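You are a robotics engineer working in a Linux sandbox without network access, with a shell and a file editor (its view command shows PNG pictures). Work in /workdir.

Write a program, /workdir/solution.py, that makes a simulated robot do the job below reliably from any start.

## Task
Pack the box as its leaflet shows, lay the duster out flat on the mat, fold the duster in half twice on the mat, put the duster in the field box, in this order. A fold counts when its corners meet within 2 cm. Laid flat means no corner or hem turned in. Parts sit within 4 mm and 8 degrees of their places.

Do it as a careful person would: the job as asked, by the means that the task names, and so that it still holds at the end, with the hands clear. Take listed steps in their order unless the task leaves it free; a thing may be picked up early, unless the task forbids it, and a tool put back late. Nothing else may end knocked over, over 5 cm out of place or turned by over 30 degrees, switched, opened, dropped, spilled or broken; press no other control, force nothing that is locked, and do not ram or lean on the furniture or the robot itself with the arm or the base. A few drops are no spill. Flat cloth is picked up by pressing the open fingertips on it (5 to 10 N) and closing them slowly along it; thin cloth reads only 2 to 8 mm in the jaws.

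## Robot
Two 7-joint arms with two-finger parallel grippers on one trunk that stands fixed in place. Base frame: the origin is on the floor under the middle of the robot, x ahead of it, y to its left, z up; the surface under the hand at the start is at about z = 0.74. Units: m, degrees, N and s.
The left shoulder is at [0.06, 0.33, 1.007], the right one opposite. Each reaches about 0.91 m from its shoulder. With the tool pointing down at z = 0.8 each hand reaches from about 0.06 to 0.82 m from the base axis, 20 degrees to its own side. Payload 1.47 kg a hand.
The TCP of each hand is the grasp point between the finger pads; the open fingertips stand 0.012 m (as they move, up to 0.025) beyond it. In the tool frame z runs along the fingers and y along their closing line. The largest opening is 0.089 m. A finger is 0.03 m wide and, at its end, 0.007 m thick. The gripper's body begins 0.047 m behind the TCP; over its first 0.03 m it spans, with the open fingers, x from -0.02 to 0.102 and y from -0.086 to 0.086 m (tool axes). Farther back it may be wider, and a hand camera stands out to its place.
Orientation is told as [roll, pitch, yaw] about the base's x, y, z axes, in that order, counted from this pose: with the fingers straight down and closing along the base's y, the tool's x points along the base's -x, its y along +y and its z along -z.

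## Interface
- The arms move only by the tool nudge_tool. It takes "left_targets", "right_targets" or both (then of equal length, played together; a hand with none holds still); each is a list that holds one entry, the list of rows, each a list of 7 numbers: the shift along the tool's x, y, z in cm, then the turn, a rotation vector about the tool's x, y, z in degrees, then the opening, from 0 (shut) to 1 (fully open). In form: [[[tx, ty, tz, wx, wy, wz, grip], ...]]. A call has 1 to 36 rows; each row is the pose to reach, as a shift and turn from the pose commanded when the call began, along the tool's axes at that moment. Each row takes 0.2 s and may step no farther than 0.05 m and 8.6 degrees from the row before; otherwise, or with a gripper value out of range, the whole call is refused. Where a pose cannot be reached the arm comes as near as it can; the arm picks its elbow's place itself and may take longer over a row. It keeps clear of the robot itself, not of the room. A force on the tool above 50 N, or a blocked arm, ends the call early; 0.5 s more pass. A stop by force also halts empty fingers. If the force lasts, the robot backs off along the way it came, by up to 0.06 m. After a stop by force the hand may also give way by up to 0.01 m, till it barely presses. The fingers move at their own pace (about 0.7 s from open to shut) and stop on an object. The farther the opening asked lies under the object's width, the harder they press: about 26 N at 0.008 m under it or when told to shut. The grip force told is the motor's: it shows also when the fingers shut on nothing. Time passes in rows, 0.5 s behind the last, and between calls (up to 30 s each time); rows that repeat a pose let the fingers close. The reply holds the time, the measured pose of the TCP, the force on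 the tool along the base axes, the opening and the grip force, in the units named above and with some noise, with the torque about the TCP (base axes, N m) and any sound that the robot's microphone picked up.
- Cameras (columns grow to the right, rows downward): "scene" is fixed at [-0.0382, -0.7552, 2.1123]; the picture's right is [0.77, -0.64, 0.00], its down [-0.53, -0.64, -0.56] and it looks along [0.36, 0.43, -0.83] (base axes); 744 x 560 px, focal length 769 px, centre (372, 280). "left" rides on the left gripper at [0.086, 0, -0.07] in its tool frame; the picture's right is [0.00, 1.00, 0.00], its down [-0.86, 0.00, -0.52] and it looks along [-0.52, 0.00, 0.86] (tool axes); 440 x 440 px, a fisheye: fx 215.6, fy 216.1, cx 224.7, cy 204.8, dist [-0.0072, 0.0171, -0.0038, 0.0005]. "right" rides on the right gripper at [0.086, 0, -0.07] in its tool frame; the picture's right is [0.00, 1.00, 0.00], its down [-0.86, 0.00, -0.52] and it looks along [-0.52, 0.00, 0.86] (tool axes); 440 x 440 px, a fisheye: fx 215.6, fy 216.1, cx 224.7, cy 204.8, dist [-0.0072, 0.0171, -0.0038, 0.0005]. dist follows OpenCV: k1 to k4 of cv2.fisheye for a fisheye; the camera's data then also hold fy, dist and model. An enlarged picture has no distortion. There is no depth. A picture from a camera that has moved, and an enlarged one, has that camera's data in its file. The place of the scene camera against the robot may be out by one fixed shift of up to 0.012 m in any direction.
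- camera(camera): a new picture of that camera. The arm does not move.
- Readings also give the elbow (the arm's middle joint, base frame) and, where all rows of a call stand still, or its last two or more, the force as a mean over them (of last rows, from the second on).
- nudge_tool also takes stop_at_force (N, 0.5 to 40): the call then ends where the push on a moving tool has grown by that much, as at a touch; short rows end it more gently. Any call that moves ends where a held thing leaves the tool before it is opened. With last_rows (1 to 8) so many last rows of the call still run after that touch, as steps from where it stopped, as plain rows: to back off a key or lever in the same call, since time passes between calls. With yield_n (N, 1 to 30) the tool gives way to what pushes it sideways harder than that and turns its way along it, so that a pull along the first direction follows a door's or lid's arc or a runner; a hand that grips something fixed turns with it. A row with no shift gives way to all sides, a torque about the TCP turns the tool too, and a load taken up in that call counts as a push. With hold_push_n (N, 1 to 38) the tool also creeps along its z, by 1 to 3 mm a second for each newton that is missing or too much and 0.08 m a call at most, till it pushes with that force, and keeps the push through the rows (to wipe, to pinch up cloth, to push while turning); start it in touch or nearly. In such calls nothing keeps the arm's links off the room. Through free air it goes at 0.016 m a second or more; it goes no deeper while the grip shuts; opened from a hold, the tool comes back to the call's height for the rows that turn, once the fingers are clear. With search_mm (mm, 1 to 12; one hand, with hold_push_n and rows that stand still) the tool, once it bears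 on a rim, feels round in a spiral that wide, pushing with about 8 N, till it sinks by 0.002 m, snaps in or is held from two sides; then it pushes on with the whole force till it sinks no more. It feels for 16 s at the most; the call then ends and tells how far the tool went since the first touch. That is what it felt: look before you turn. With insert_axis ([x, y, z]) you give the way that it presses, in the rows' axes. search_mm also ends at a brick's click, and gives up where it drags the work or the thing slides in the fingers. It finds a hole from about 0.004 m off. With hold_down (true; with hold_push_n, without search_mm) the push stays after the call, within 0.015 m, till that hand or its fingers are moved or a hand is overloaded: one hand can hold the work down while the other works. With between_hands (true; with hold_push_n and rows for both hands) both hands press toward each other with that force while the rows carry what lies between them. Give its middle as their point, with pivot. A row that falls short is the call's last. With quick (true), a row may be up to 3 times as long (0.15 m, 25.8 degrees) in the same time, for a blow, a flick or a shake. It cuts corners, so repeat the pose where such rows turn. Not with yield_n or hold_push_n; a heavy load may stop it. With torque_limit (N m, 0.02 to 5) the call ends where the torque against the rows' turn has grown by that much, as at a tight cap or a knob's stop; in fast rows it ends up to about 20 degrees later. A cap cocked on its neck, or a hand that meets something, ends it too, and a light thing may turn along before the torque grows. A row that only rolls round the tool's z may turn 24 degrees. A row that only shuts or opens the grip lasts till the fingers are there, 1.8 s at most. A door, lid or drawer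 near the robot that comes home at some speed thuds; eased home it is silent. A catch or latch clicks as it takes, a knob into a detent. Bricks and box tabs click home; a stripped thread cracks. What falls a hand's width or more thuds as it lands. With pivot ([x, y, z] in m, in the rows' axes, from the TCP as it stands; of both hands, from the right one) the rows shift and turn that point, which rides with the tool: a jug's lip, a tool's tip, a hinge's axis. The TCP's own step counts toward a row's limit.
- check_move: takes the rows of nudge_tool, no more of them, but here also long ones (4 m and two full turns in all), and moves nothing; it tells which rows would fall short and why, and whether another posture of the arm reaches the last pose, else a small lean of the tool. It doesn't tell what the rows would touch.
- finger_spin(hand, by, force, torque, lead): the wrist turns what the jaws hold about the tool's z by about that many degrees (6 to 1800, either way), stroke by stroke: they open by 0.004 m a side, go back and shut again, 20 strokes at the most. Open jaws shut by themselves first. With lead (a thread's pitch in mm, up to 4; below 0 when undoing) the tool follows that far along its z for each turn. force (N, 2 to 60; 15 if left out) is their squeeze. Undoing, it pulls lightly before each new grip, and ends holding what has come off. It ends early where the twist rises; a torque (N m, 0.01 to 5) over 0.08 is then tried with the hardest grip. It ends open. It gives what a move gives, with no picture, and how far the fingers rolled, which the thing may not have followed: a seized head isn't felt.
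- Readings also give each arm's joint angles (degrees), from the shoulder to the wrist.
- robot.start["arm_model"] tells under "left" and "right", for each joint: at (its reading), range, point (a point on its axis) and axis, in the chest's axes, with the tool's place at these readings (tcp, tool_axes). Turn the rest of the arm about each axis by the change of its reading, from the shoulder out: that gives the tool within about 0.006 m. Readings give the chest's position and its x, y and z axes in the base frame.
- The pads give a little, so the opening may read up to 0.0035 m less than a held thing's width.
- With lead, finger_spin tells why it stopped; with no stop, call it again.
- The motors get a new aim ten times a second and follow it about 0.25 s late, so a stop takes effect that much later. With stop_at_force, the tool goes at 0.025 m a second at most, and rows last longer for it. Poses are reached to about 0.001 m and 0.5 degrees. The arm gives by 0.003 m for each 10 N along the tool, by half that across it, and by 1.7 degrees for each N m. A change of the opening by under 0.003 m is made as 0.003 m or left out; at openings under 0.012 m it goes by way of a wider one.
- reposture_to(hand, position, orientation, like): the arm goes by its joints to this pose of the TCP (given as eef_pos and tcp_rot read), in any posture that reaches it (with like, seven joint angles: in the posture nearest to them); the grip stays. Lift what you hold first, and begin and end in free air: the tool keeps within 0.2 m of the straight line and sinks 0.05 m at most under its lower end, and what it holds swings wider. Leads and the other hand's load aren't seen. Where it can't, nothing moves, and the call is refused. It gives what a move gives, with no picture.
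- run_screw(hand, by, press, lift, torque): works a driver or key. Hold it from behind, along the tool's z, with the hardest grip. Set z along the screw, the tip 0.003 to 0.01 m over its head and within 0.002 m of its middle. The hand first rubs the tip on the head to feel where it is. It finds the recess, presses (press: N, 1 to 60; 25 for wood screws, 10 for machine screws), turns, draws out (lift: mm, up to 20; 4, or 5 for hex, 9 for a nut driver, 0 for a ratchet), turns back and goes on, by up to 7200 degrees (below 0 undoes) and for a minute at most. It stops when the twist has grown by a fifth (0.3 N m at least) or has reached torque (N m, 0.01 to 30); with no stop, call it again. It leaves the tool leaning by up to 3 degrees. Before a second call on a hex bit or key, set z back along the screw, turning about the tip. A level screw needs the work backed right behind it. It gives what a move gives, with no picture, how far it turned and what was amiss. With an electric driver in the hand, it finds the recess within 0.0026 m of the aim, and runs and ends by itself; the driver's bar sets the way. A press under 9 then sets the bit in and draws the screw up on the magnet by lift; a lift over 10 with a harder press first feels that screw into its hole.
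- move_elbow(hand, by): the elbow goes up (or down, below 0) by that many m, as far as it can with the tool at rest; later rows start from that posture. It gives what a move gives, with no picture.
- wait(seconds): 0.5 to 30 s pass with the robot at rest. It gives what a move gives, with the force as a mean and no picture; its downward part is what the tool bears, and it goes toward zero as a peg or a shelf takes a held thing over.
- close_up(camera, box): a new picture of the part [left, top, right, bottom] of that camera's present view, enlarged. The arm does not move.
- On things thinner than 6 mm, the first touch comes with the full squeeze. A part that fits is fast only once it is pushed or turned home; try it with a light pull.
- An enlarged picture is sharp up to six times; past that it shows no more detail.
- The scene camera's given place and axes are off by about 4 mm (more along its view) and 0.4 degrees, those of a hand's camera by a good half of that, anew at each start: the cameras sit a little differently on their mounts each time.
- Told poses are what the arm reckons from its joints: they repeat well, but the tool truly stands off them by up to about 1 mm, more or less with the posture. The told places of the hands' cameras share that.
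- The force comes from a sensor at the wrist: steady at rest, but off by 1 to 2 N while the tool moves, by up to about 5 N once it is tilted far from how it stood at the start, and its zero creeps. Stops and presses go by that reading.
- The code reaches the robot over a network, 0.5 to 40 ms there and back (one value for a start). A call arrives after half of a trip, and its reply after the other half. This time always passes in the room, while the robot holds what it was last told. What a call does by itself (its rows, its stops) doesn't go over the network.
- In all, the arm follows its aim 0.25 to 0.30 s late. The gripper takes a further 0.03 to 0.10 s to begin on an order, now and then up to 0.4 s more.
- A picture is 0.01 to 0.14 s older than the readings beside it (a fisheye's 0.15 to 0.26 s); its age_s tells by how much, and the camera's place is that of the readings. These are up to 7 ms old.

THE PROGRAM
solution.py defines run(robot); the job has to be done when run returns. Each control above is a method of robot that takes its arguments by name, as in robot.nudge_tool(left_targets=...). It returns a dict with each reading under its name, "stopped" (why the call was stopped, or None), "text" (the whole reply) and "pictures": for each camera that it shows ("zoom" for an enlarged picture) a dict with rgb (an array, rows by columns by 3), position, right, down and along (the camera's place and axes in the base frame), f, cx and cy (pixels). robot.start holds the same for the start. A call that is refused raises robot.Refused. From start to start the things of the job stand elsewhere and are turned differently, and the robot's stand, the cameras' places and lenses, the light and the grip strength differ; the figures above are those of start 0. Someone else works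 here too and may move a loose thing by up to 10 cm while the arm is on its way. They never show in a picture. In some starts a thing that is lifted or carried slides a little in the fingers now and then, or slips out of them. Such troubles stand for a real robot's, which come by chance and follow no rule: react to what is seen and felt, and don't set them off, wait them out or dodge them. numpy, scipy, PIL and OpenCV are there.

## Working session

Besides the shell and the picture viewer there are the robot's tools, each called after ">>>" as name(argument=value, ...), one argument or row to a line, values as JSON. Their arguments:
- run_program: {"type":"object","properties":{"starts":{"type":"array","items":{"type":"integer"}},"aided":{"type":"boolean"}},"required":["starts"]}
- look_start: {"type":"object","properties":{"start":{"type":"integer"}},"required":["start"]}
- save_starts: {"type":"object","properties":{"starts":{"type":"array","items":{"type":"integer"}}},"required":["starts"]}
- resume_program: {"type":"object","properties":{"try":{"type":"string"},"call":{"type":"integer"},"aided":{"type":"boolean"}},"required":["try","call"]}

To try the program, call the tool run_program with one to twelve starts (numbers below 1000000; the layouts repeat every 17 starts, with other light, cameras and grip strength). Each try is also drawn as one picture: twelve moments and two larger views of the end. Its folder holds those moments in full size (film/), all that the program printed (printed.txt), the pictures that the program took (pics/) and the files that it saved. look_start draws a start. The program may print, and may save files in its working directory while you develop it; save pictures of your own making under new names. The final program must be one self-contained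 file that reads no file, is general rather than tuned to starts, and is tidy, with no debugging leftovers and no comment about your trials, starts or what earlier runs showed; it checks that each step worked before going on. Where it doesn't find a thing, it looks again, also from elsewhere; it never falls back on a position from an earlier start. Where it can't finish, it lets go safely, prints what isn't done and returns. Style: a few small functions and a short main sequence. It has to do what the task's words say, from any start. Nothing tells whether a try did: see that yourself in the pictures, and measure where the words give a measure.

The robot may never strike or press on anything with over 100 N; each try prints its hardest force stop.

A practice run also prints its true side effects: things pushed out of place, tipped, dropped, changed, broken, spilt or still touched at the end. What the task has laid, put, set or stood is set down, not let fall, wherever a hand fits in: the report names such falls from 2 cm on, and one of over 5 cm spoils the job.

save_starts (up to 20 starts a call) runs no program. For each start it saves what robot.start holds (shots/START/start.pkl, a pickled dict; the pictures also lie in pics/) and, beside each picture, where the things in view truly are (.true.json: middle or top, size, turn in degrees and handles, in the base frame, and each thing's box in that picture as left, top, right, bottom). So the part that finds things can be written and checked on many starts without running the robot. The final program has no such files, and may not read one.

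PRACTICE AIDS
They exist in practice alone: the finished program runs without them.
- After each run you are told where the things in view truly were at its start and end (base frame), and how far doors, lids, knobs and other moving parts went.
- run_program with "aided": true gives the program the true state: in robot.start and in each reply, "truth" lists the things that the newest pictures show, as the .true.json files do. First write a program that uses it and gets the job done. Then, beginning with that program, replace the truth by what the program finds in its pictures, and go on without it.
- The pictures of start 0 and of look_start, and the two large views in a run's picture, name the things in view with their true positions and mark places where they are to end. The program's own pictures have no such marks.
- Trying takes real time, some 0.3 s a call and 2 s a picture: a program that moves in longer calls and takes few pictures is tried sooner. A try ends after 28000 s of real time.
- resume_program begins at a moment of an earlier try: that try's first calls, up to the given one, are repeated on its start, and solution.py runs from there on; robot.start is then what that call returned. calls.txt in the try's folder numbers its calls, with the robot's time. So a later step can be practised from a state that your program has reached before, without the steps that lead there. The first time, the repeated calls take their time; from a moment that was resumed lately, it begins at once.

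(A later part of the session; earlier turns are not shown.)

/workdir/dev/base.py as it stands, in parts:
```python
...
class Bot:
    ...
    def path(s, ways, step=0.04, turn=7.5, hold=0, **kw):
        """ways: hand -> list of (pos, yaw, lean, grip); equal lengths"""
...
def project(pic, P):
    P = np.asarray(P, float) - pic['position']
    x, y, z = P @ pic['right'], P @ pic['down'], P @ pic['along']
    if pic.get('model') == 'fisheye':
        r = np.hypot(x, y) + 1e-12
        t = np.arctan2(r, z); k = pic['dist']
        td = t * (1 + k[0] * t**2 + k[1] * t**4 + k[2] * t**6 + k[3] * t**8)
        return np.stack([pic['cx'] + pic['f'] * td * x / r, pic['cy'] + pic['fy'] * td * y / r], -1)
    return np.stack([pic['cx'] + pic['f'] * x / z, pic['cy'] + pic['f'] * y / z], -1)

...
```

View /workdir/tmp/b.png

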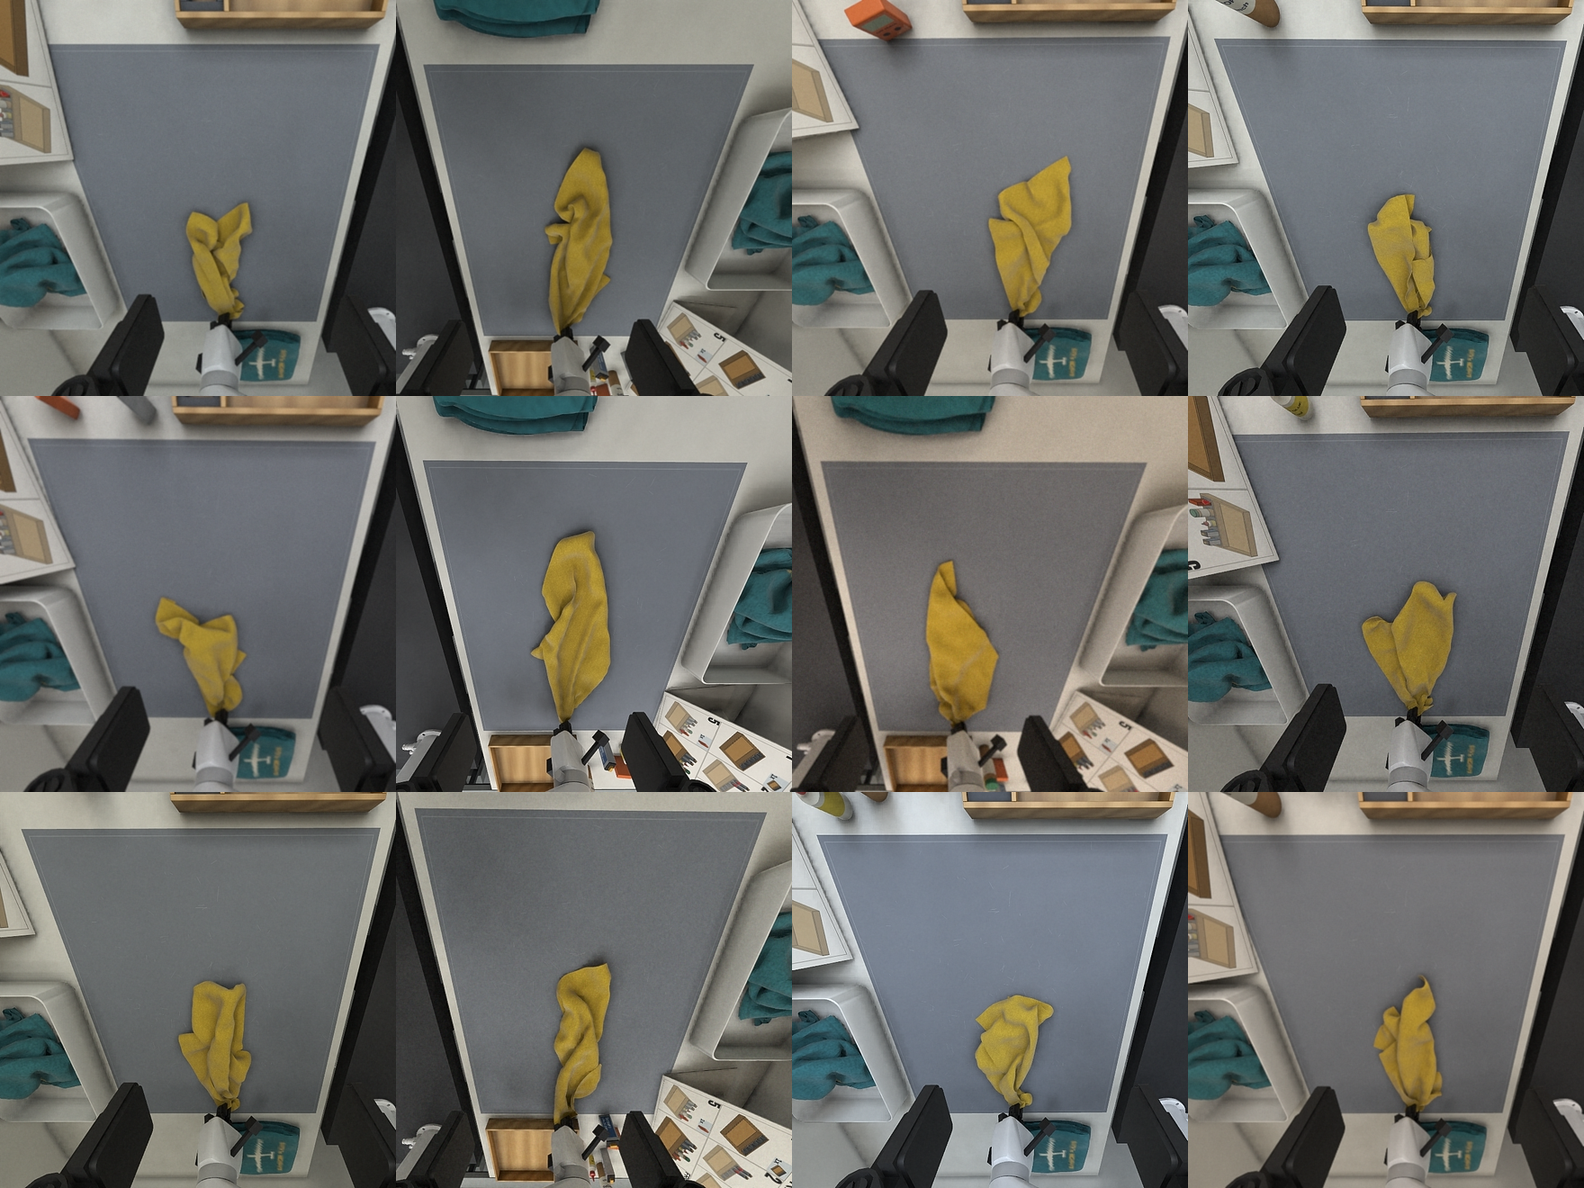

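View /workdir/tmp/c.png

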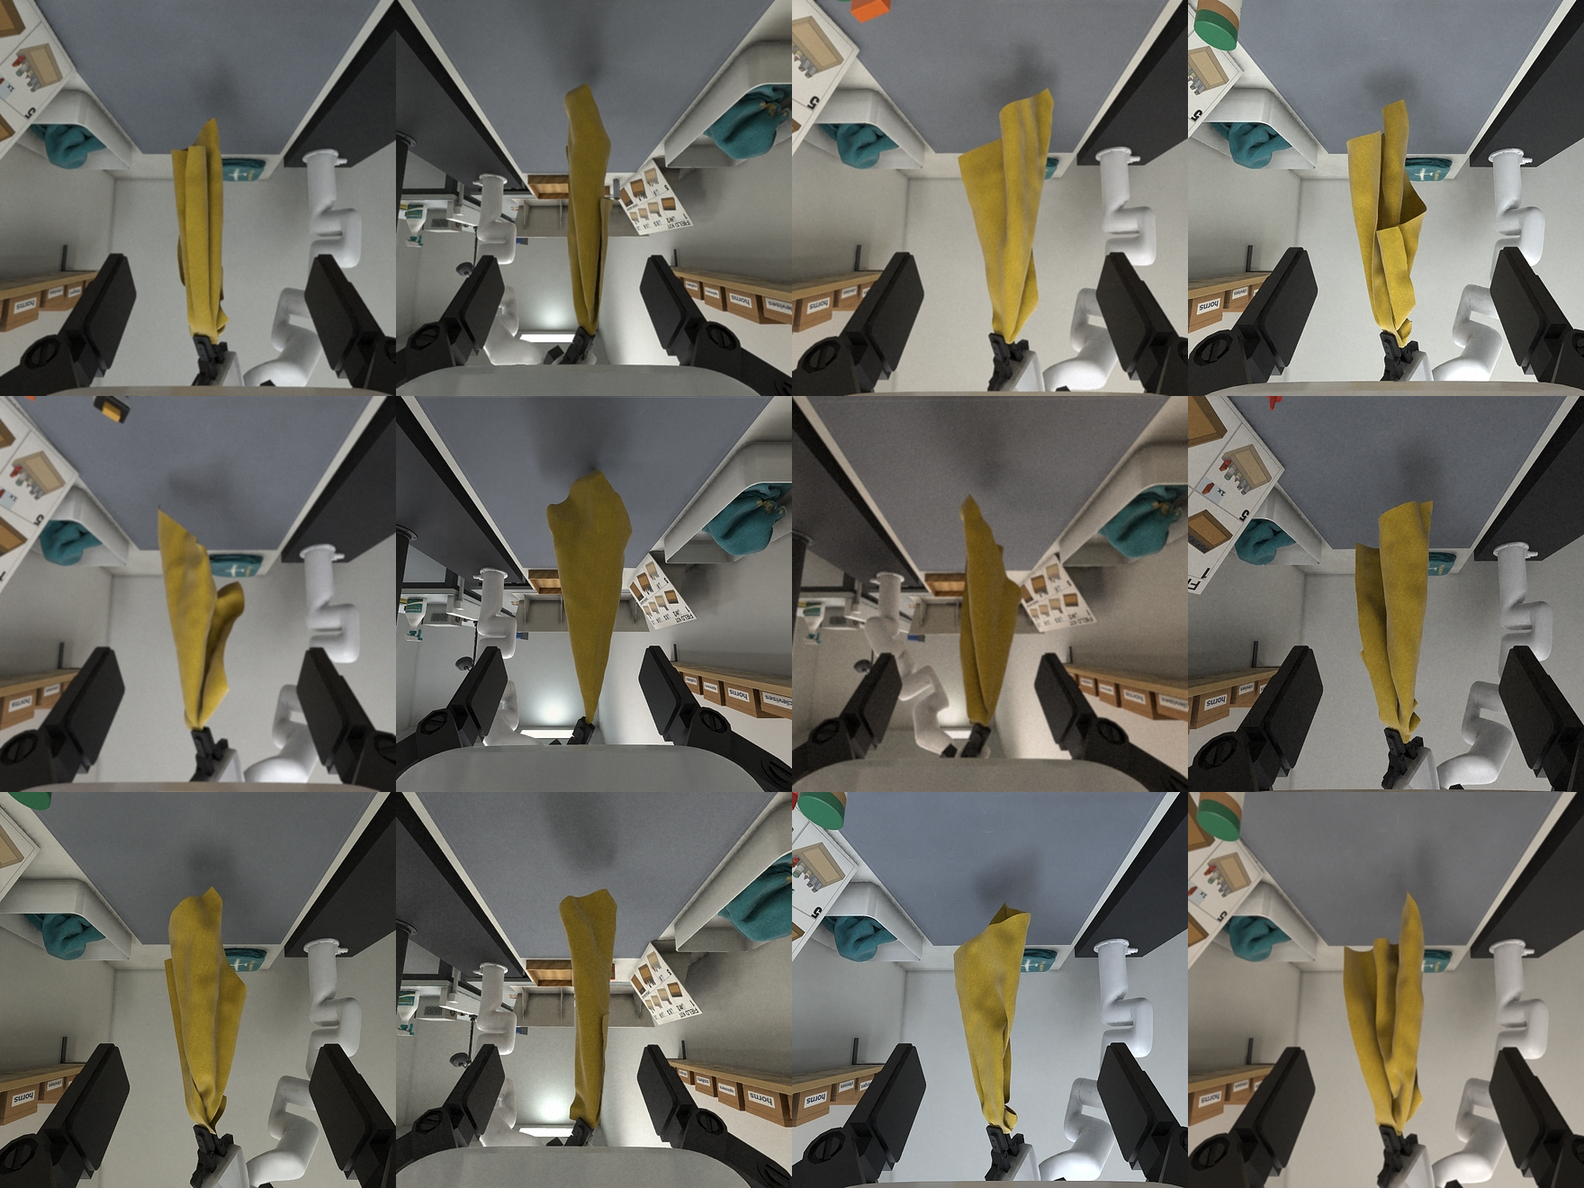

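View /workdir/tmp/a.png

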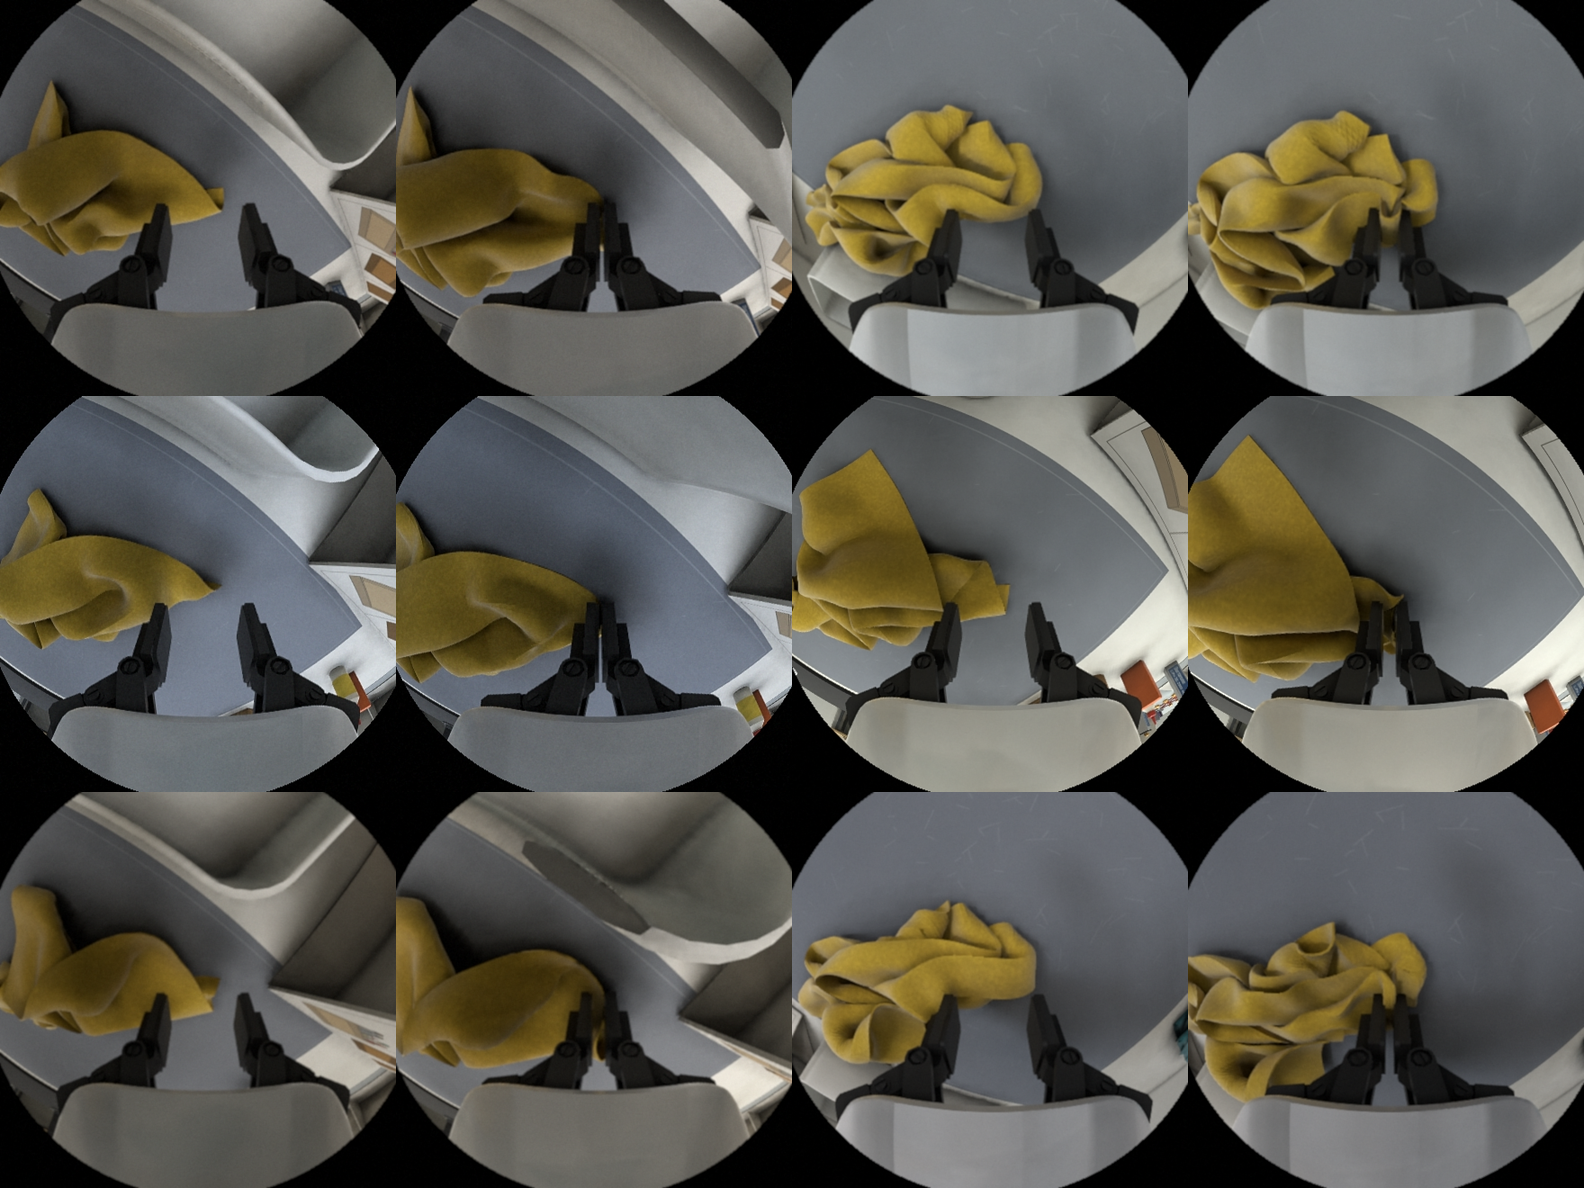

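```bash
cd /workdir; cat > dev/tools.py <<'EOF'
import json, glob, os, pickle
import numpy as np, cv2
from PIL import Image
def load(png):
    d = json.load(open(png[:-4] + '.json'))
    for k in ('position', 'right', 'down', 'along', 'dist'):
        if k in d: d[k] = np.array(d[k])
    d['rgb'] = np.array(Image.open(png).convert('RGB'))
    return d
def grid(ims, out, cols=4, scale=1.0):
    ims = [np.dstack([i] * 3) if i.ndim == 2 else i for i in ims]
    ims = [cv2.resize(i, None, fx=scale, fy=scale, interpolation=cv2.INTER_AREA) for i in ims]
    h = max(i.shape[0] for i in ims); w = max(i.shape[1] for i in ims)
    rows = (len(ims) + cols - 1) // cols
    m = np.zeros((h * rows, w * cols, 3), np.uint8)
    for k, i in enumerate(ims): m[k // cols * h:k // cols * h + i.shape[0], k % cols * w:k % cols * w + i.shape[1]] = i
    Image.fromarray(m).save(out)
def label(im, s):
    im = np.ascontiguousarray(im).copy()
    cv2.putText(im, str(s), (5, 22), 0, 0.7, (255, 0, 0), 2); return im
EOF
cat > tmp/t1.py <<'EOF'
import sys; sys.path.insert(0,'dev')
from tools import *; from base import *
def rect(pic, z=0.741):
    xs = 0.85 - np.arange(700)*0.001; ys = 0.5 - np.arange(900)*0.001
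    X,Y = np.meshgrid(xs,ys,indexing='ij')
    uv = project(pic, np.dstack([X,Y,np.full_like(X,z)])).astype(np.float32)
    return cv2.remap(pic['rgb'], uv[...,0]-0.5, uv[...,1]-0.5, cv2.INTER_LINEAR)
for s in [0,1,3,4,6,7,9,11,13,14,15,16]:
    p = load(sorted(glob.glob(f'runs/005_start{s}/pics/*zoom.png'))[-1])
    im = rect(p); hsv = cv2.cvtColor(cv2.GaussianBlur(im,(0,0),1.5), cv2.COLOR_RGB2HSV).astype(int)
    m = (hsv[...,1]>130)&(hsv[...,0]>15)&(hsv[...,0]<35); m[:, 770:]=0; m[:100]=0; m[:,:190]=0
    print(s, 'cloth', np.percentile(hsv[m],[2,50,98],axis=0).T.tolist(), 'mat', np.median(im[530:580,350:550].reshape(-1,3),0), 'wood', np.median(hsv[420:560,797:801].reshape(-1,3),0))
EOF
python3 tmp/t1.py
```

```text
0 cloth [[22.0, 23.0, 24.0], [133.0, 163.0, 184.0], [79.0, 141.0, 162.0]] mat [ 93.  98. 102.] wood [ 17. 106. 105.]
1 cloth [[21.0, 22.0, 23.0], [136.0, 173.0, 190.0], [68.0, 132.0, 156.0]] mat [ 97. 101. 105.] wood [19. 68. 71.]
3 cloth [[21.0, 22.0, 23.0], [137.0, 173.0, 185.0], [102.0, 163.0, 183.0]] mat [107. 109. 112.] wood [ 17. 108.  85.]
4 cloth [[22.0, 23.0, 24.0], [133.0, 163.0, 183.0], [87.0, 159.0, 181.0]] mat [103. 108. 113.] wood [17. 97. 92.]
6 cloth [[21.0, 22.0, 23.0], [133.0, 164.0, 182.0], [82.0, 144.0, 165.0]] mat [ 94.  97. 102.] wood [ 16. 108.  96.]
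7 cloth [[21.0, 22.0, 23.0], [136.0, 173.0, 184.0], [99.0, 153.0, 175.0]] mat [111. 115. 122.] wood [ 17. 126.  62.]
9 cloth [[19.0, 21.0, 22.0], [142.0, 187.0, 202.0], [86.0, 165.0, 189.0]] mat [122. 118. 117.] wood [15. 90. 75.]
11 cloth [[21.0, 22.0, 23.0], [135.0, 172.0, 184.0], [89.0, 143.0, 159.0]] mat [89. 92. 96.] wood [17. 94. 73.]
13 cloth [[21.0, 23.0, 23.0], [135.0, 172.0, 189.0], [79.0, 140.0, 161.0]] mat [89. 92. 92.] wood [ 18. 106.  71.]
14 cloth [[17.0, 22.0, 23.0], [133.0, 170.0, 202.0], [43.0, 144.0, 172.0]] mat [108. 111. 114.] wood [ 17. 111. 181.]
15 cloth [[23.0, 24.0, 25.0], [132.0, 157.0, 172.0], [98.0, 165.0, 184.0]] mat [104. 112. 124.] wood [17. 83. 97.]
16 cloth [[20.0, 21.0, 22.0], [136.0, 170.0, 187.0], [82.0, 153.0, 174.0]] mat [100.  99. 100.] wood [ 16. 115.  95.]
```

```bash
cd /workdir; cat > dev/core.py <<'EOF'
import numpy as np
import cv2
from scipy import ndimage, optimize
from scipy.spatial.transform import Rotation as Rot

TABLE = 0.74
HANDS = ('left', 'right')
SIDE = {'left': 1, 'right': -1}
OTHER = {'left': 'right', 'right': 'left'}
SHOULDER = {'left': np.array([0.06, 0.33, 1.007]), 'right': np.array([0.06, -0.33, 1.007])}
FULL_OPEN = 0.0887
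TOOL_DOWN = np.diag([-1.0, 1.0, -1.0])


class Trouble(Exception):
    """A step could not be done."""


def note(*words):
    pass


def unit(deg):
    return np.array([np.cos(np.radians(deg)), np.sin(np.radians(deg))])


def bearing(v):
    return float(np.degrees(np.arctan2(v[1], v[0])))


def wrap(deg, period=360):
    return (deg + period / 2) % period - period / 2


def dist(a, b):
    return float(np.linalg.norm(np.asarray(a) - np.asarray(b)))


def orient(yaw, lean=(0, 0)):
    """Tool axes for a yaw and a lean (degrees, the level direction in which the fingers point)."""
    tilt = Rot.from_rotvec([lean[1], -lean[0], 0], degrees=True)
    return (tilt * Rot.from_euler('z', yaw, degrees=True)).as_matrix() @ TOOL_DOWN


def azimuth(hand, p):
    return bearing(np.asarray(p[:2]) - SHOULDER[hand][:2])


def wrist_span(hand, p, lean=(0, 0)):
    """Distance from the shoulder to the wrist; the arm is straight at 0.649 m."""
    z = orient(0, lean)[:, 2]
    w = np.asarray(p) - 0.247 * z - SHOULDER[hand]
    return np.hypot(w @ z, np.linalg.norm(w - (w @ z) * z) - 0.076)


def lean_to_reach(hand, p, span=0.62):
    out = unit(azimuth(hand, p))
    return out * next((a for a in range(0, 80, 2) if wrist_span(hand, p, out * a) < span), 80)


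def pose(p, yaw, lean=(0, 0), grip=0.0):
    return np.array([*p, yaw, *lean, grip], float)


class Arms:
    """Moves the hands through poses [x, y, z, yaw, lean x, lean y, grip]; yaw counts whole turns of the wrist."""

    def __init__(self, robot):
        self.robot = robot
        self.state = robot.start
        self.grip = {h: min(1.0, self.width(h) / FULL_OPEN) for h in HANDS}

    def pos(self, hand):
        return np.array(self.state[hand + '_eef_pos'], float)

    def axes(self, hand):
        return Rot.from_euler('xyz', self.state[hand + '_tcp_rot'], degrees=True).as_matrix() @ TOOL_DOWN

    def force(self, hand):
        return np.array(self.state[hand + '_force'], float)

    def width(self, hand):
        return self.state[hand + '_gripper_width']

    def now(self, hand):
        axes = self.axes(hand)
        z = axes[:, 2]
        lean = unit(bearing(z)) * np.degrees(np.arccos(np.clip(-z[2], -1, 1)))
        yaw = -bearing((orient(0, lean).T @ axes)[:, 0])
        guess = azimuth(hand, self.pos(hand)) + 180 + SIDE[hand] * self.state[hand + '_joint angles'][6]
        return pose(self.pos(hand), guess + wrap(yaw - guess), lean, self.grip[hand])

    def but(self, hand, p=None, yaw=None, lean=None, grip=None):
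        """The present pose with some of its parts changed."""
        q = self.now(hand)
        for part, value in ((slice(0, 3), p), (3, yaw), (slice(4, 6), lean), (6, grip)):
            if value is not None:
                q[part] = value
        return q

    def send(self, rows, **options):
        for hand, poses in rows.items():
            p, axes = self.pos(hand), self.axes(hand)
            options[hand + '_targets'] = [[
                np.r_[axes.T @ (q[:3] - p) * 100,
                      Rot.from_matrix(axes.T @ orient(q[3], q[4:6])).as_rotvec(degrees=True),
                      np.clip(q[6], 0, 1)].tolist() for q in poses]]
            self.grip[hand] = poses[-1][6]
        self.state = self.robot.nudge_tool(**options)
        note('sent', self.state, len(poses))

    def move(self, ways, step=0.045, turn=8.0, **options):
        """Plays lists of waypoints, one list a hand, together. Tells whether all hands arrived."""
        if options.get('quick'):
            step, turn = 2 * step, 2.5 * turn
        rows = {h: [self.now(h)] for h in ways}
        for k in range(max(len(w) for w in ways.values())):
            legs = {h: (rows[h][-1], w[min(k, len(w) - 1)]) for h, w in ways.items()}
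            n = max(max(dist(a[:3], b[:3]) / step, np.linalg.norm(a[3:6] - b[3:6]) / turn * 1.05, 1) for a, b in legs.values())
            n = int(np.ceil(n))
            for h, (a, b) in legs.items():
                rows[h] += [a + (b - a) * i / n for i in range(1, n + 1)]
        rows = {h: r[1:] for h, r in rows.items()}
        while True:
            n = min(next((i for i, q in enumerate(r[:36]) if np.linalg.norm(q[3:6] - self.now(h)[3:6]) > 165), 36)
                    for h, r in rows.items())
            part = {h: r[:n] for h, r in rows.items()}
            rows = {h: r[n:] for h, r in rows.items()}
            self.send(part, **options)
            if self.state['stopped'] or any(dist(self.pos(h), r[-1][:3]) > 0.012 for h, r in part.items()):
                note('short', {h: (self.now(h), r[-1]) for h, r in part.items()})
                return False
            if not any(rows.values()):
                return True

    def picture(self, camera):
        self.state = self.robot.camera(camera=camera)
        note('picture', self.state)
        return self.state['pictures'][camera]

    def zoom(self, camera, points):
        """An enlarged picture that just holds these points."""
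        cam = lens(self, camera)
        uv = project(cam, np.asarray(points, float))
        size = np.array(cam['rgb'].shape[1::-1])
        lo, hi = np.clip(uv.min(0), 0, size - 20), np.clip(uv.max(0), 20, size)
        self.state = self.robot.close_up(camera=camera, box=[int(v) for v in (*lo, *np.maximum(hi, lo + 19))])
        note('picture', self.state)
        return self.state['pictures']['zoom']


def lens(arms, camera):
    """The camera's data at the present pose, good enough to aim an enlargement."""
    cam = dict(arms.robot.start['pictures'][camera])
    if camera != 'scene':
        axes = arms.axes(camera)
        cam.update(position=arms.pos(camera) + axes @ [0.086, 0, -0.07], right=axes[:, 1],
                   down=axes @ [-0.855, 0, -0.518], along=axes @ [-0.518, 0, 0.855])
    return cam


def project(pic, points):
    d = np.asarray(points, float) - pic['position']
    x, y, z = d @ pic['right'], d @ pic['down'], d @ pic['along']
    if pic.get('model') == 'fisheye':
        r = np.hypot(x, y) + 1e-12
        t = np.arctan2(r, z)
        scale = t * np.polyval([*pic['dist'][::-1], 1], t * t) / r
    else:
        scale = 1 / np.maximum(z, 1e-3)
    return np.stack([pic['cx'] + pic['f'] * scale * x, pic['cy'] + pic.get('fy', pic['f']) * scale * y], -1)


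def sample(pic, points, image=None):
    """The picture's colours at a grid of points in space; black outside the picture."""
    uv = (project(pic, points) - 0.5).astype(np.float32)
    return cv2.remap(pic['rgb'] if image is None else image, uv[..., 0], uv[..., 1], cv2.INTER_LINEAR)


class Plan:
    """A level grid; rows run along x and columns along y."""

    def __init__(self, centre, half, z=TABLE, res=0.001):
        self.res, self.origin = res, np.asarray(centre[:2]) - half
        n = np.round(2 * np.broadcast_to(half, 2) / res).astype(int)
        x, y = np.meshgrid(*(self.origin[i] + res * np.arange(n[i]) for i in (0, 1)), indexing='ij')
        self.points = np.dstack([x, y, np.full_like(x, z)])

    def xy(self, pixels):
        """Base coordinates of (column, row) pixels."""
        return self.origin + self.res * np.asarray(pixels, float)[..., ::-1]
EOF
cat > dev/debug.py <<'EOF'
import time as _time
np.set_printoptions(precision=3, suppress=True, linewidth=250)
_T0 = _time.time()
_LOG = open('log.txt', 'w')
def _things(r):
    t = r.get('truth')
    return [] if t is None else t['things'] if isinstance(t, dict) else t
def _find(r, name):
    return [t for t in _things(r) if t['name'] == name]
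_n = [0]
def note(*w):
    if w[0] == 'sent':
        r = w[1]
        extra = [l[:150] for l in r['text'].split('\n') if not l.startswith(('time_s', 'left_', 'right_', 'chest', 'left joints allow', 'right joints allow'))]
        s = f"  [{_time.time()-_T0:.0f}s sim {r['time_s']}] {w[2]} rows " + ' | '.join(f"{h[0]} {r[h+'_eef_pos']} {r[h+'_tcp_rot']} F {r[h+'_force']} w {r[h+'_gripper_width']} gf {r[h+'_grip_force']}" for h in HANDS) + (f'\n  NOTE {extra}' if extra else '')
    elif w[0] == 'picture':
        d = _find(w[1], 'duster')
        s = f"  picture sim {w[1]['time_s']}" + (f" TRUTH {d[0]['own_corners']} open {d[0]['lies_open']} top {d[0]['top_z']}" if d else '')
    else:
        s = ' '.join(str(v) for v in w)
    _LOG.write(s + '\n'); _LOG.flush()
def show(name, im):
    _n[0] += 1
    cv2.imwrite(f'dbg{_n[0]:02d}_{name}.png', im[..., ::-1] if im.ndim == 3 else im)
EOF
cat > dev/cloth1.py <<'EOF'
LONG, SHORT = 0.40, 0.30
MAT = np.array([0.53, 0.60])
TIP = 0.024            # the fingertips' reach beyond the TCP when nearly shut
PINCH = 0.5            # opening for a pinch


def yellowness(rgb):
    r, g, b = cv2.split(cv2.GaussianBlur(rgb.astype(np.float32), (0, 0), 0.8))
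    return np.where(g > 0.6 * r, (np.minimum(r, g) - b) / (r + g + b + 15), 0).astype(np.float32)


def largest(mask):
    labels, n = ndimage.label(mask)
    if n == 0:
        return mask
    return ndimage.binary_fill_holes(labels == 1 + np.argmax(np.bincount(labels.ravel())[1:]))


def box_points(centre, half, z):
    return [[centre[0] + a * half[0], centre[1] + b * half[1], z] for a in (-1, 0, 1) for b in (-1, 0, 1)]


class Outline:
    """The duster's outline on the table, evenly sampled, counterclockwise."""

    def __init__(self, pic, plan, allowed):
        self.image = sample(pic, plan.points)
        self.plan = plan
        self.mask = largest(ndimage.binary_opening((sample(pic, plan.points, yellowness(pic['rgb'])) > 0.11) & allowed, iterations=1))
        self.area = self.mask.sum() * plan.res ** 2
        if self.area < 0.003:
            raise Trouble('the duster is not in sight')
        raw = plan.xy(max(cv2.findContours(self.mask.astype(np.uint8), cv2.RETR_EXTERNAL, cv2.CHAIN_APPROX_NONE)[0], key=len)[:, 0])
        raw = ndimage.gaussian_filter1d(raw, 1.5, axis=0, mode='wrap')
        arc = np.r_[0, np.cumsum(np.linalg.norm(np.diff(raw, axis=0), axis=1))]
        self.rim = np.stack([np.interp(np.arange(0, arc[-1], 0.001), arc, raw[:, i]) for i in (0, 1)], 1)
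        if np.sum(self.rim[:, 0] * np.roll(self.rim[:, 1], -1) - self.rim[:, 1] * np.roll(self.rim[:, 0], -1)) < 0:
            self.rim = self.rim[::-1]
        self.centre = plan.xy(np.argwhere(self.mask).mean(0)[::-1])

    def tips(self, span=30, widest=135):
        """Convex bends of the outline as (point, inward bearing, angle), sharpest first."""
        ahead, behind = (np.roll(self.rim, -k, 0) - self.rim for k in (span, -span))
        first = np.degrees(np.arctan2(ahead[:, 1], ahead[:, 0]))
        angle = (np.degrees(np.arctan2(behind[:, 1], behind[:, 0])) - first) % 360
        peaks = np.flatnonzero((angle == ndimage.minimum_filter1d(angle, span + 1, mode='wrap')) & (angle < widest))
        return [(self.rim[i], first[i] + angle[i] / 2, angle[i]) for i in sorted(peaks, key=lambda i: angle[i])]


def draw(o, marks=()):
    im = o.image.copy()
    px = lambda p: tuple(int(v) for v in ((np.asarray(p[:2]) - o.plan.origin) / o.plan.res)[::-1])
    for p, head, ang in o.tips():
        cv2.circle(im, px(p), 4, (0, 0, 255), 1)
    for p in marks:
        cv2.circle(im, px(p), 9, (255, 0, 0), 2)
    return im[::-1, ::-1]


class Duster:
    def __init__(self, arms, mat):
        self.arms, self.mat = arms, np.asarray(mat)
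        self.plan = Plan(self.mat + [0.03, 0], (0.33, 0.36))
        x, y, _ = np.moveaxis(self.plan.points, 2, 0)
        self.allowed = (y > self.mat[1] - 0.312) & (y < self.mat[1] + 0.33)
        self.inner = {h: SIDE[h] for h in HANDS}

    def yaw(self, hand, heading, at):
        """The wrist's yaw with which the finger that stands on the cloth lies toward the heading."""
        middle = azimuth(hand, at) + 180
        return middle + wrap(heading - 90 * self.inner[hand] - middle)

    def parked(self, hand):
        return pose([0.42, self.mat[1] + 0.38 * SIDE[hand], 1.02], 180, grip=1)

    def viewpoint(self, hand, centre, height=1.12):
        p = np.array([centre[0] + 0.0, centre[1] + 0.08 * SIDE[hand], height])
        p[:2] = centre + np.array([0.0, 0.06 * SIDE[hand]])
        return pose(p, 180 + 90 * SIDE[hand], lean_to_reach(hand, p, 0.63), 1)

    def look(self, hand, centre, half):
        return Outline(self.arms.zoom(hand, box_points(centre, half, TABLE)), self.plan, self.allowed)

    def pinch(self, spots, inset=0.035):
        """spots: hand -> (point on the outline, heading into the cloth)."""
        arms, low = self.arms, {}
        for h, (p, heading) in spots.items():
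            at = np.r_[p + unit(heading) * (inset - PINCH * FULL_OPEN / 2), TABLE + TIP + 0.006]
            low[h] = pose(at, self.yaw(h, heading, at), grip=PINCH)
        up = np.array([0, 0, 1, 0, 0, 0, 0.0])
        note('pinch', low)
        arms.move({h: [q + 0.1 * up] for h, q in low.items()}, quick=True)
        arms.move({h: [q + 0.02 * up, q] for h, q in low.items()})
        arms.send({h: [q] * 2 for h, q in low.items()}, hold_push_n=6)
        rows = {}
        for h, (p, heading) in spots.items():
            q = arms.now(h)
            rows[h] = [np.r_[q[:2] + unit(heading) * PINCH * FULL_OPEN / 2 * t, q[2:6], PINCH * (1 - t)] for t in np.arange(1, 8) / 7]
            rows[h] += [rows[h][-1] + [0, 0, 0.0002, 0, 0, 0, 0]]
        arms.send(rows, hold_push_n=6)

    def holds(self, hand):
        return self.arms.width(hand) > 0.0007

    def hang_length(self, holder):
        arms, viewer = self.arms, OTHER[holder]
        top = arms.pos(holder) + TIP * arms.axes(holder)[:, 2]
        pic = arms.picture(viewer)
        across = unit(bearing(top - pic['position']) + 90)
        u, z = np.meshgrid(np.arange(-0.13, 0.13, 0.002), np.arange(top[2], TABLE - 0.06, -0.002))
        points = np.dstack([top[0] + u * across[0], top[1] + u * across[1], z])
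        mask = largest(sample(pic, points, yellowness(pic['rgb'])) > 0.13)
        show('hang', sample(pic, points))
        return top[2] - z[mask].min() if mask.any() else 0.0

    def trail(self, holder):
        """Hangs the duster from one hand and drags its lowest tip over the mat; returns the hang and that tip."""
        arms, viewer, s = self.arms, OTHER[holder], SIDE[holder]
        top = np.array([0.46, self.mat[1] - 0.06 * s, 1.29])
        yaw = self.yaw(holder, -90 * s, top)
        if abs(yaw - arms.now(holder)[3]) > 120 or abs(wrap(yaw)) < 45:
            self.inner[holder] *= -1
            yaw = self.yaw(holder, -90 * s, top)
        watch = pose([0.45, self.mat[1] - 0.36 * s, 1.04], 180 - 90 * s, (0, 28 * s), 1)
        mid = (arms.pos(holder) + top) / 2
        arms.move({holder: [arms.but(holder, mid), pose(top, yaw, lean_to_reach(holder, top))], viewer: [watch]})
        length = self.hang_length(holder)
        note('hang', length)
        touch = TABLE + TIP + length
        a = np.array([0.46, top[1], min(top[2], touch + 0.03)])
        b = np.array([0.46, self.mat[1] + 0.25 * s, touch - 0.15])
        view = self.viewpoint(viewer, np.array([0.46, self.mat[1] - 0.12 * s]), 1.04)
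        arms.move({holder: [pose(q, yaw, lean_to_reach(holder, q)) for q in (a, b)], viewer: [watch, view]}, step=0.035)
        o = self.look(viewer, [0.46, self.mat[1] + 0.02 * s], (0.17, 0.19))
        end = o.rim[np.argmax(np.linalg.norm(o.rim - b[:2], axis=1) * (s * (o.rim[:, 1] - b[1]) < 0))]
        near = [t for t in o.tips() if dist(t[0], end) < 0.02]
        p, heading = near[0][:2] if near else (end, bearing(b[:2] - end))
        show('trail', draw(o, [p]))
        return length, (p, heading)

    def stretch(self, x, z, guess, headings):
        """Lifts the duster between both hands and pulls it taut; returns the hands' distance."""
        arms = self.arms
        def poses(span):
            at = {h: [x, self.mid + SIDE[h] * span / 2, z] for h in HANDS}
            return {h: [pose(at[h], self.yaw(h, headings[h], at[h]))] for h in HANDS}
        arms.move(poses(guess - 0.05), step=0.04)
        arms.move(poses(guess + 0.07), step=0.005, stop_at_force=2.5)
        span = dist(arms.pos('left'), arms.pos('right'))
        note('stretched', span, 'guess', guess)
        return span

    def lay(self, x, drop, slack=0.004):
        arms, ways = self.arms, {}
        for h in HANDS:
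            q = arms.now(h)
            y = q[1] - SIDE[h] * slack
            way = np.sign(x - q[0])
            ways[h] = [arms.but(h, [q[0] + 0.02 * way, y, TABLE + TIP + drop]), arms.but(h, [x - 0.05 * way, y, TABLE + TIP + 0.025]), arms.but(h, [x, y, TABLE + TIP + 0.004])]
        arms.move(ways, step=0.03)

    def release(self, hands):
        arms = self.arms
        arms.move({h: [arms.but(h, arms.pos(h) + [0, 0, 0.001], grip=0.25), arms.but(h, arms.pos(h) + [0, 0, 0.003], grip=PINCH),
                       arms.but(h, arms.pos(h) + [0, 0, 0.005], grip=PINCH), arms.but(h, arms.pos(h) + [0, 0, 0.09], grip=PINCH)] for h in hands}, step=0.03)

    def survey(self, hand, park=True):
        ways = {hand: [self.viewpoint(hand, np.array([0.45, self.mid]))]}
        if park:
            ways[OTHER[hand]] = [self.parked(OTHER[hand])]
        self.arms.move(ways, quick=True)
        return self.look(hand, [0.47, self.mid], (0.24, 0.26))


def run(robot):
    arms = Arms(robot)
    d = Duster(arms, _find(robot.start, 'mat')[0]['top'][:2])
    d.mid = max(0.04, d.mat[1] - 0.04)
    arms.move({'left': [d.viewpoint('left', np.array([0.55, d.mat[1]]))], 'right': [d.parked('right')]}, quick=True)
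    o = d.look('left', [0.62, d.mat[1]], (0.2, 0.22))
    best = None
    for p, heading, angle in o.tips():
        for h in HANDS:
            at = np.r_[p + unit(heading) * 0.02, 0.87]
            if wrist_span(h, at) < 0.635 and p[0] < 0.71:
                score = dist(p, o.centre) - angle * 0.001 - 0.1 * wrist_span(h, at)
                if best is None or score > best[0]:
                    best = (score, h, p, heading)
    _, holder, p, heading = best
    show('heap', draw(o, [p]))
    for inner in (1, -1):
        d.inner[holder] = inner
        y = d.yaw(holder, heading, p)
        if abs(y - azimuth(holder, p) - 180) < 165 and (p[0] < 0.62 or abs(y - 180) > 80):
            break
    if holder == 'right':
        arms.move({'left': [d.parked('left')]}, quick=True)
    d.pinch({holder: (p, heading)})
    for k in range(4):
        length, spot = d.trail(holder)
        picker = OTHER[holder]
        d.inner[picker] = SIDE[picker]
        d.pinch({picker: spot})
        if length > 0.43 and k > 0 or length > 0.47:
            break
        low = arms.but(holder, np.r_[arms.pos(holder)[:2], 0.85], lean=(0, 0))
        arms.move({holder: [low, low + [0, 0, 0, 0, 0, 0, 1], low + [0, 0, 0.02, 0, 0, 0, 1], low + [0, 0, 0.1, 0, 0, 0, 1]]})
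        holder = picker
    span = d.stretch(0.62, 1.05, length - 0.035, {'left': -90, 'right': 90})
    d.lay(0.30, 0.24)
    d.release([holder])
    keeper, picker = picker, holder
    arms.move({picker: [d.viewpoint(picker, np.array([0.45, d.mid + 0.05 * SIDE[picker]]))]}, quick=True)
    o = d.look(picker, [0.45, d.mid], (0.22, 0.27))
    held = arms.pos(keeper)[:2]
    tips = [t for t in o.tips() if t[0][0] > held[0] + 0.1]
    p, heading, angle = min(tips, key=lambda t: abs(dist(t[0], held) - 0.37) + 0.0005 * abs(t[2] - 90))
    note('W tips', [(t[0], round(dist(t[0], held), 3), round(t[2])) for t in o.tips()])
    show('W', draw(o, [p]))
    d.inner[picker] = SIDE[picker]
    d.pinch({picker: (p, heading)})
    span = d.stretch(0.29, 1.10, dist(p, held) - 0.025, {'left': -135, 'right': 135})
    d.lay(0.63, 0.29)
    d.release(HANDS)
    o = d.survey('left')
    note('area', o.area, [(t[0], round(t[2])) for t in o.tips()])
    spots = {h: max(o.tips(), key=lambda t: t[0] @ [-1, SIDE[h]])[:2] for h in HANDS}
    show('pass1', draw(o, [s[0] for s in spots.values()]))
    d.inner = dict(SIDE)
    d.pinch(spots)
    span = d.stretch(0.62, 1.10, dist(spots['left'][0], spots['right'][0]) - 0.045, {'left': -45, 'right': 45})
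    d.lay(0.28, 0.29)
    d.release(HANDS)
    o = d.survey('left')
    note('area', o.area, [(t[0], round(t[2])) for t in o.tips()])
    show('pass2', draw(o))
EOF
cat dev/core.py dev/debug.py dev/cloth1.py > solution.py; python3 -c "import ast;ast.parse(open('solution.py').read())"
cat > dev/fake.py <<'EOF'
"""Kinematic stand-in: catches syntax/logic errors and step limits before a slow run."""
import sys, pickle, json, os, numpy as np
from scipy.spatial.transform import Rotation as Rot
R0=np.diag([-1.,1,-1])
class Refused(Exception): pass
class Fake:
    Refused=Refused
    def __init__(s, n=15):
        s.start=pickle.load(open(f'/workdir/shots/{n}/start.pkl','rb'))
        s.start['truth']=json.load(open(f'/workdir/shots/{n}/pics/000_scene.true.json'))['things']
        s.st=dict(s.start); s.t=0; s.calls=0
    def nudge_tool(s, left_targets=None, right_targets=None, **kw):
        st=dict(s.st); k=3 if kw.get('quick') else 1; n=0
        assert not (left_targets and right_targets) or len(left_targets[0])==len(right_targets[0])
        for h,t in (('left',left_targets),('right',right_targets)):
            if t is None: continue
            rows=np.array(t[0]); assert 1<=len(rows)<=36, len(rows); n=len(rows)
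            p0=np.array(st[h+'_eef_pos']); A=Rot.from_euler('xyz',st[h+'_tcp_rot'],degrees=True).as_matrix()@R0
            pp,RR=p0,A; q=list(st[h+'_joint angles']); sg=1 if h=='left' else -1
            sh=np.array([0.06,0.33*sg,1.007])
            for r in rows:
                p=p0+A@r[:3]/100; R=A@Rot.from_rotvec(r[3:6],degrees=True).as_matrix()
                rv=Rot.from_matrix(RR.T@R).as_rotvec(degrees=True)
                assert np.linalg.norm(p-pp)<=0.05*k and np.linalg.norm(rv)<=8.6*k, (np.linalg.norm(p-pp),rv)
                az=lambda p: np.degrees(np.arctan2(p[1]-sh[1],p[0]-sh[0]))
                q[6]+=sg*(-rv[2]-(az(p)-az(pp)))
                z=R[:,2]; w=p-0.247*z-sh; span=np.hypot(w@z,np.linalg.norm(w-(w@z)*z)-0.076)
                if span>0.642: print('REACH',h,p.round(3),round(span,3))
                if abs(q[6])>176: print('Q7',h,p.round(3),round(q[6]))
                assert 0<=r[6]<=1
                pp,RR=p,R
            st[h+'_eef_pos']=pp.round(4).tolist(); st[h+'_tcp_rot']=Rot.from_matrix(RR@R0).as_euler('xyz',degrees=True).round(1).tolist()
            st[h+'_gripper_width']=max(0.003,rows[-1,6]*0.0887); st[h+'_joint angles']=q
        s.t+=0.2*n+0.5; st['time_s']=round(s.t,1); s.st=st; s.calls+=1
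        return st
    def render(s, cam, **kw):
        sys.path.insert(0,'/workdir/dev')
        st=dict(s.st); A=Rot.from_euler('xyz',st[cam+'_tcp_rot'],degrees=True).as_matrix()@R0 if cam!='scene' else None
        pic=dict(position=np.array([0.47,0.05,1.5]),right=np.array([0,-1.,0]),down=np.array([-1.,0,0]),along=np.array([0,0,-1.]),f=500,cx=220,cy=220)
        import cv2
        im=np.full((440,440,3),100,np.uint8); cv2.fillPoly(im,[np.array([[90,120],[350,120],[350,320],[90,320]])],(160,130,40)); pic['rgb']=im
        st['pictures']={cam:pic,'zoom':pic}; return st
    def camera(s,camera): return s.render(camera)
    def close_up(s,camera,box): return s.render(camera)
    def wait(s,seconds): return s.st
if __name__=='__main__':
    os.makedirs('/workdir/tmp/fake',exist_ok=True); os.chdir('/workdir/tmp/fake')
    g={}; exec(compile(open('/workdir/solution.py').read(),'solution.py','exec'),g)
    f=Fake(int(sys.argv[1]) if len(sys.argv)>1 else 15); g['run'](f); print('sim',f.t,'calls',f.calls)
EOF
python3 dev/fake.py 2>&1 | tail -20
```

```text
REACH left [ 0.612 -0.139  0.87 ] 0.657
REACH left [ 0.612 -0.139  0.83 ] 0.652
REACH left [ 0.612 -0.139  0.79 ] 0.649
REACH left [ 0.612 -0.139  0.77 ] 0.648
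REACH left [ 0.612 -0.139  0.77 ] 0.648
REACH left [ 0.612 -0.139  0.77 ] 0.648
REACH left [ 0.61  -0.136  0.77 ] 0.645
sim 74.4 calls 36
```

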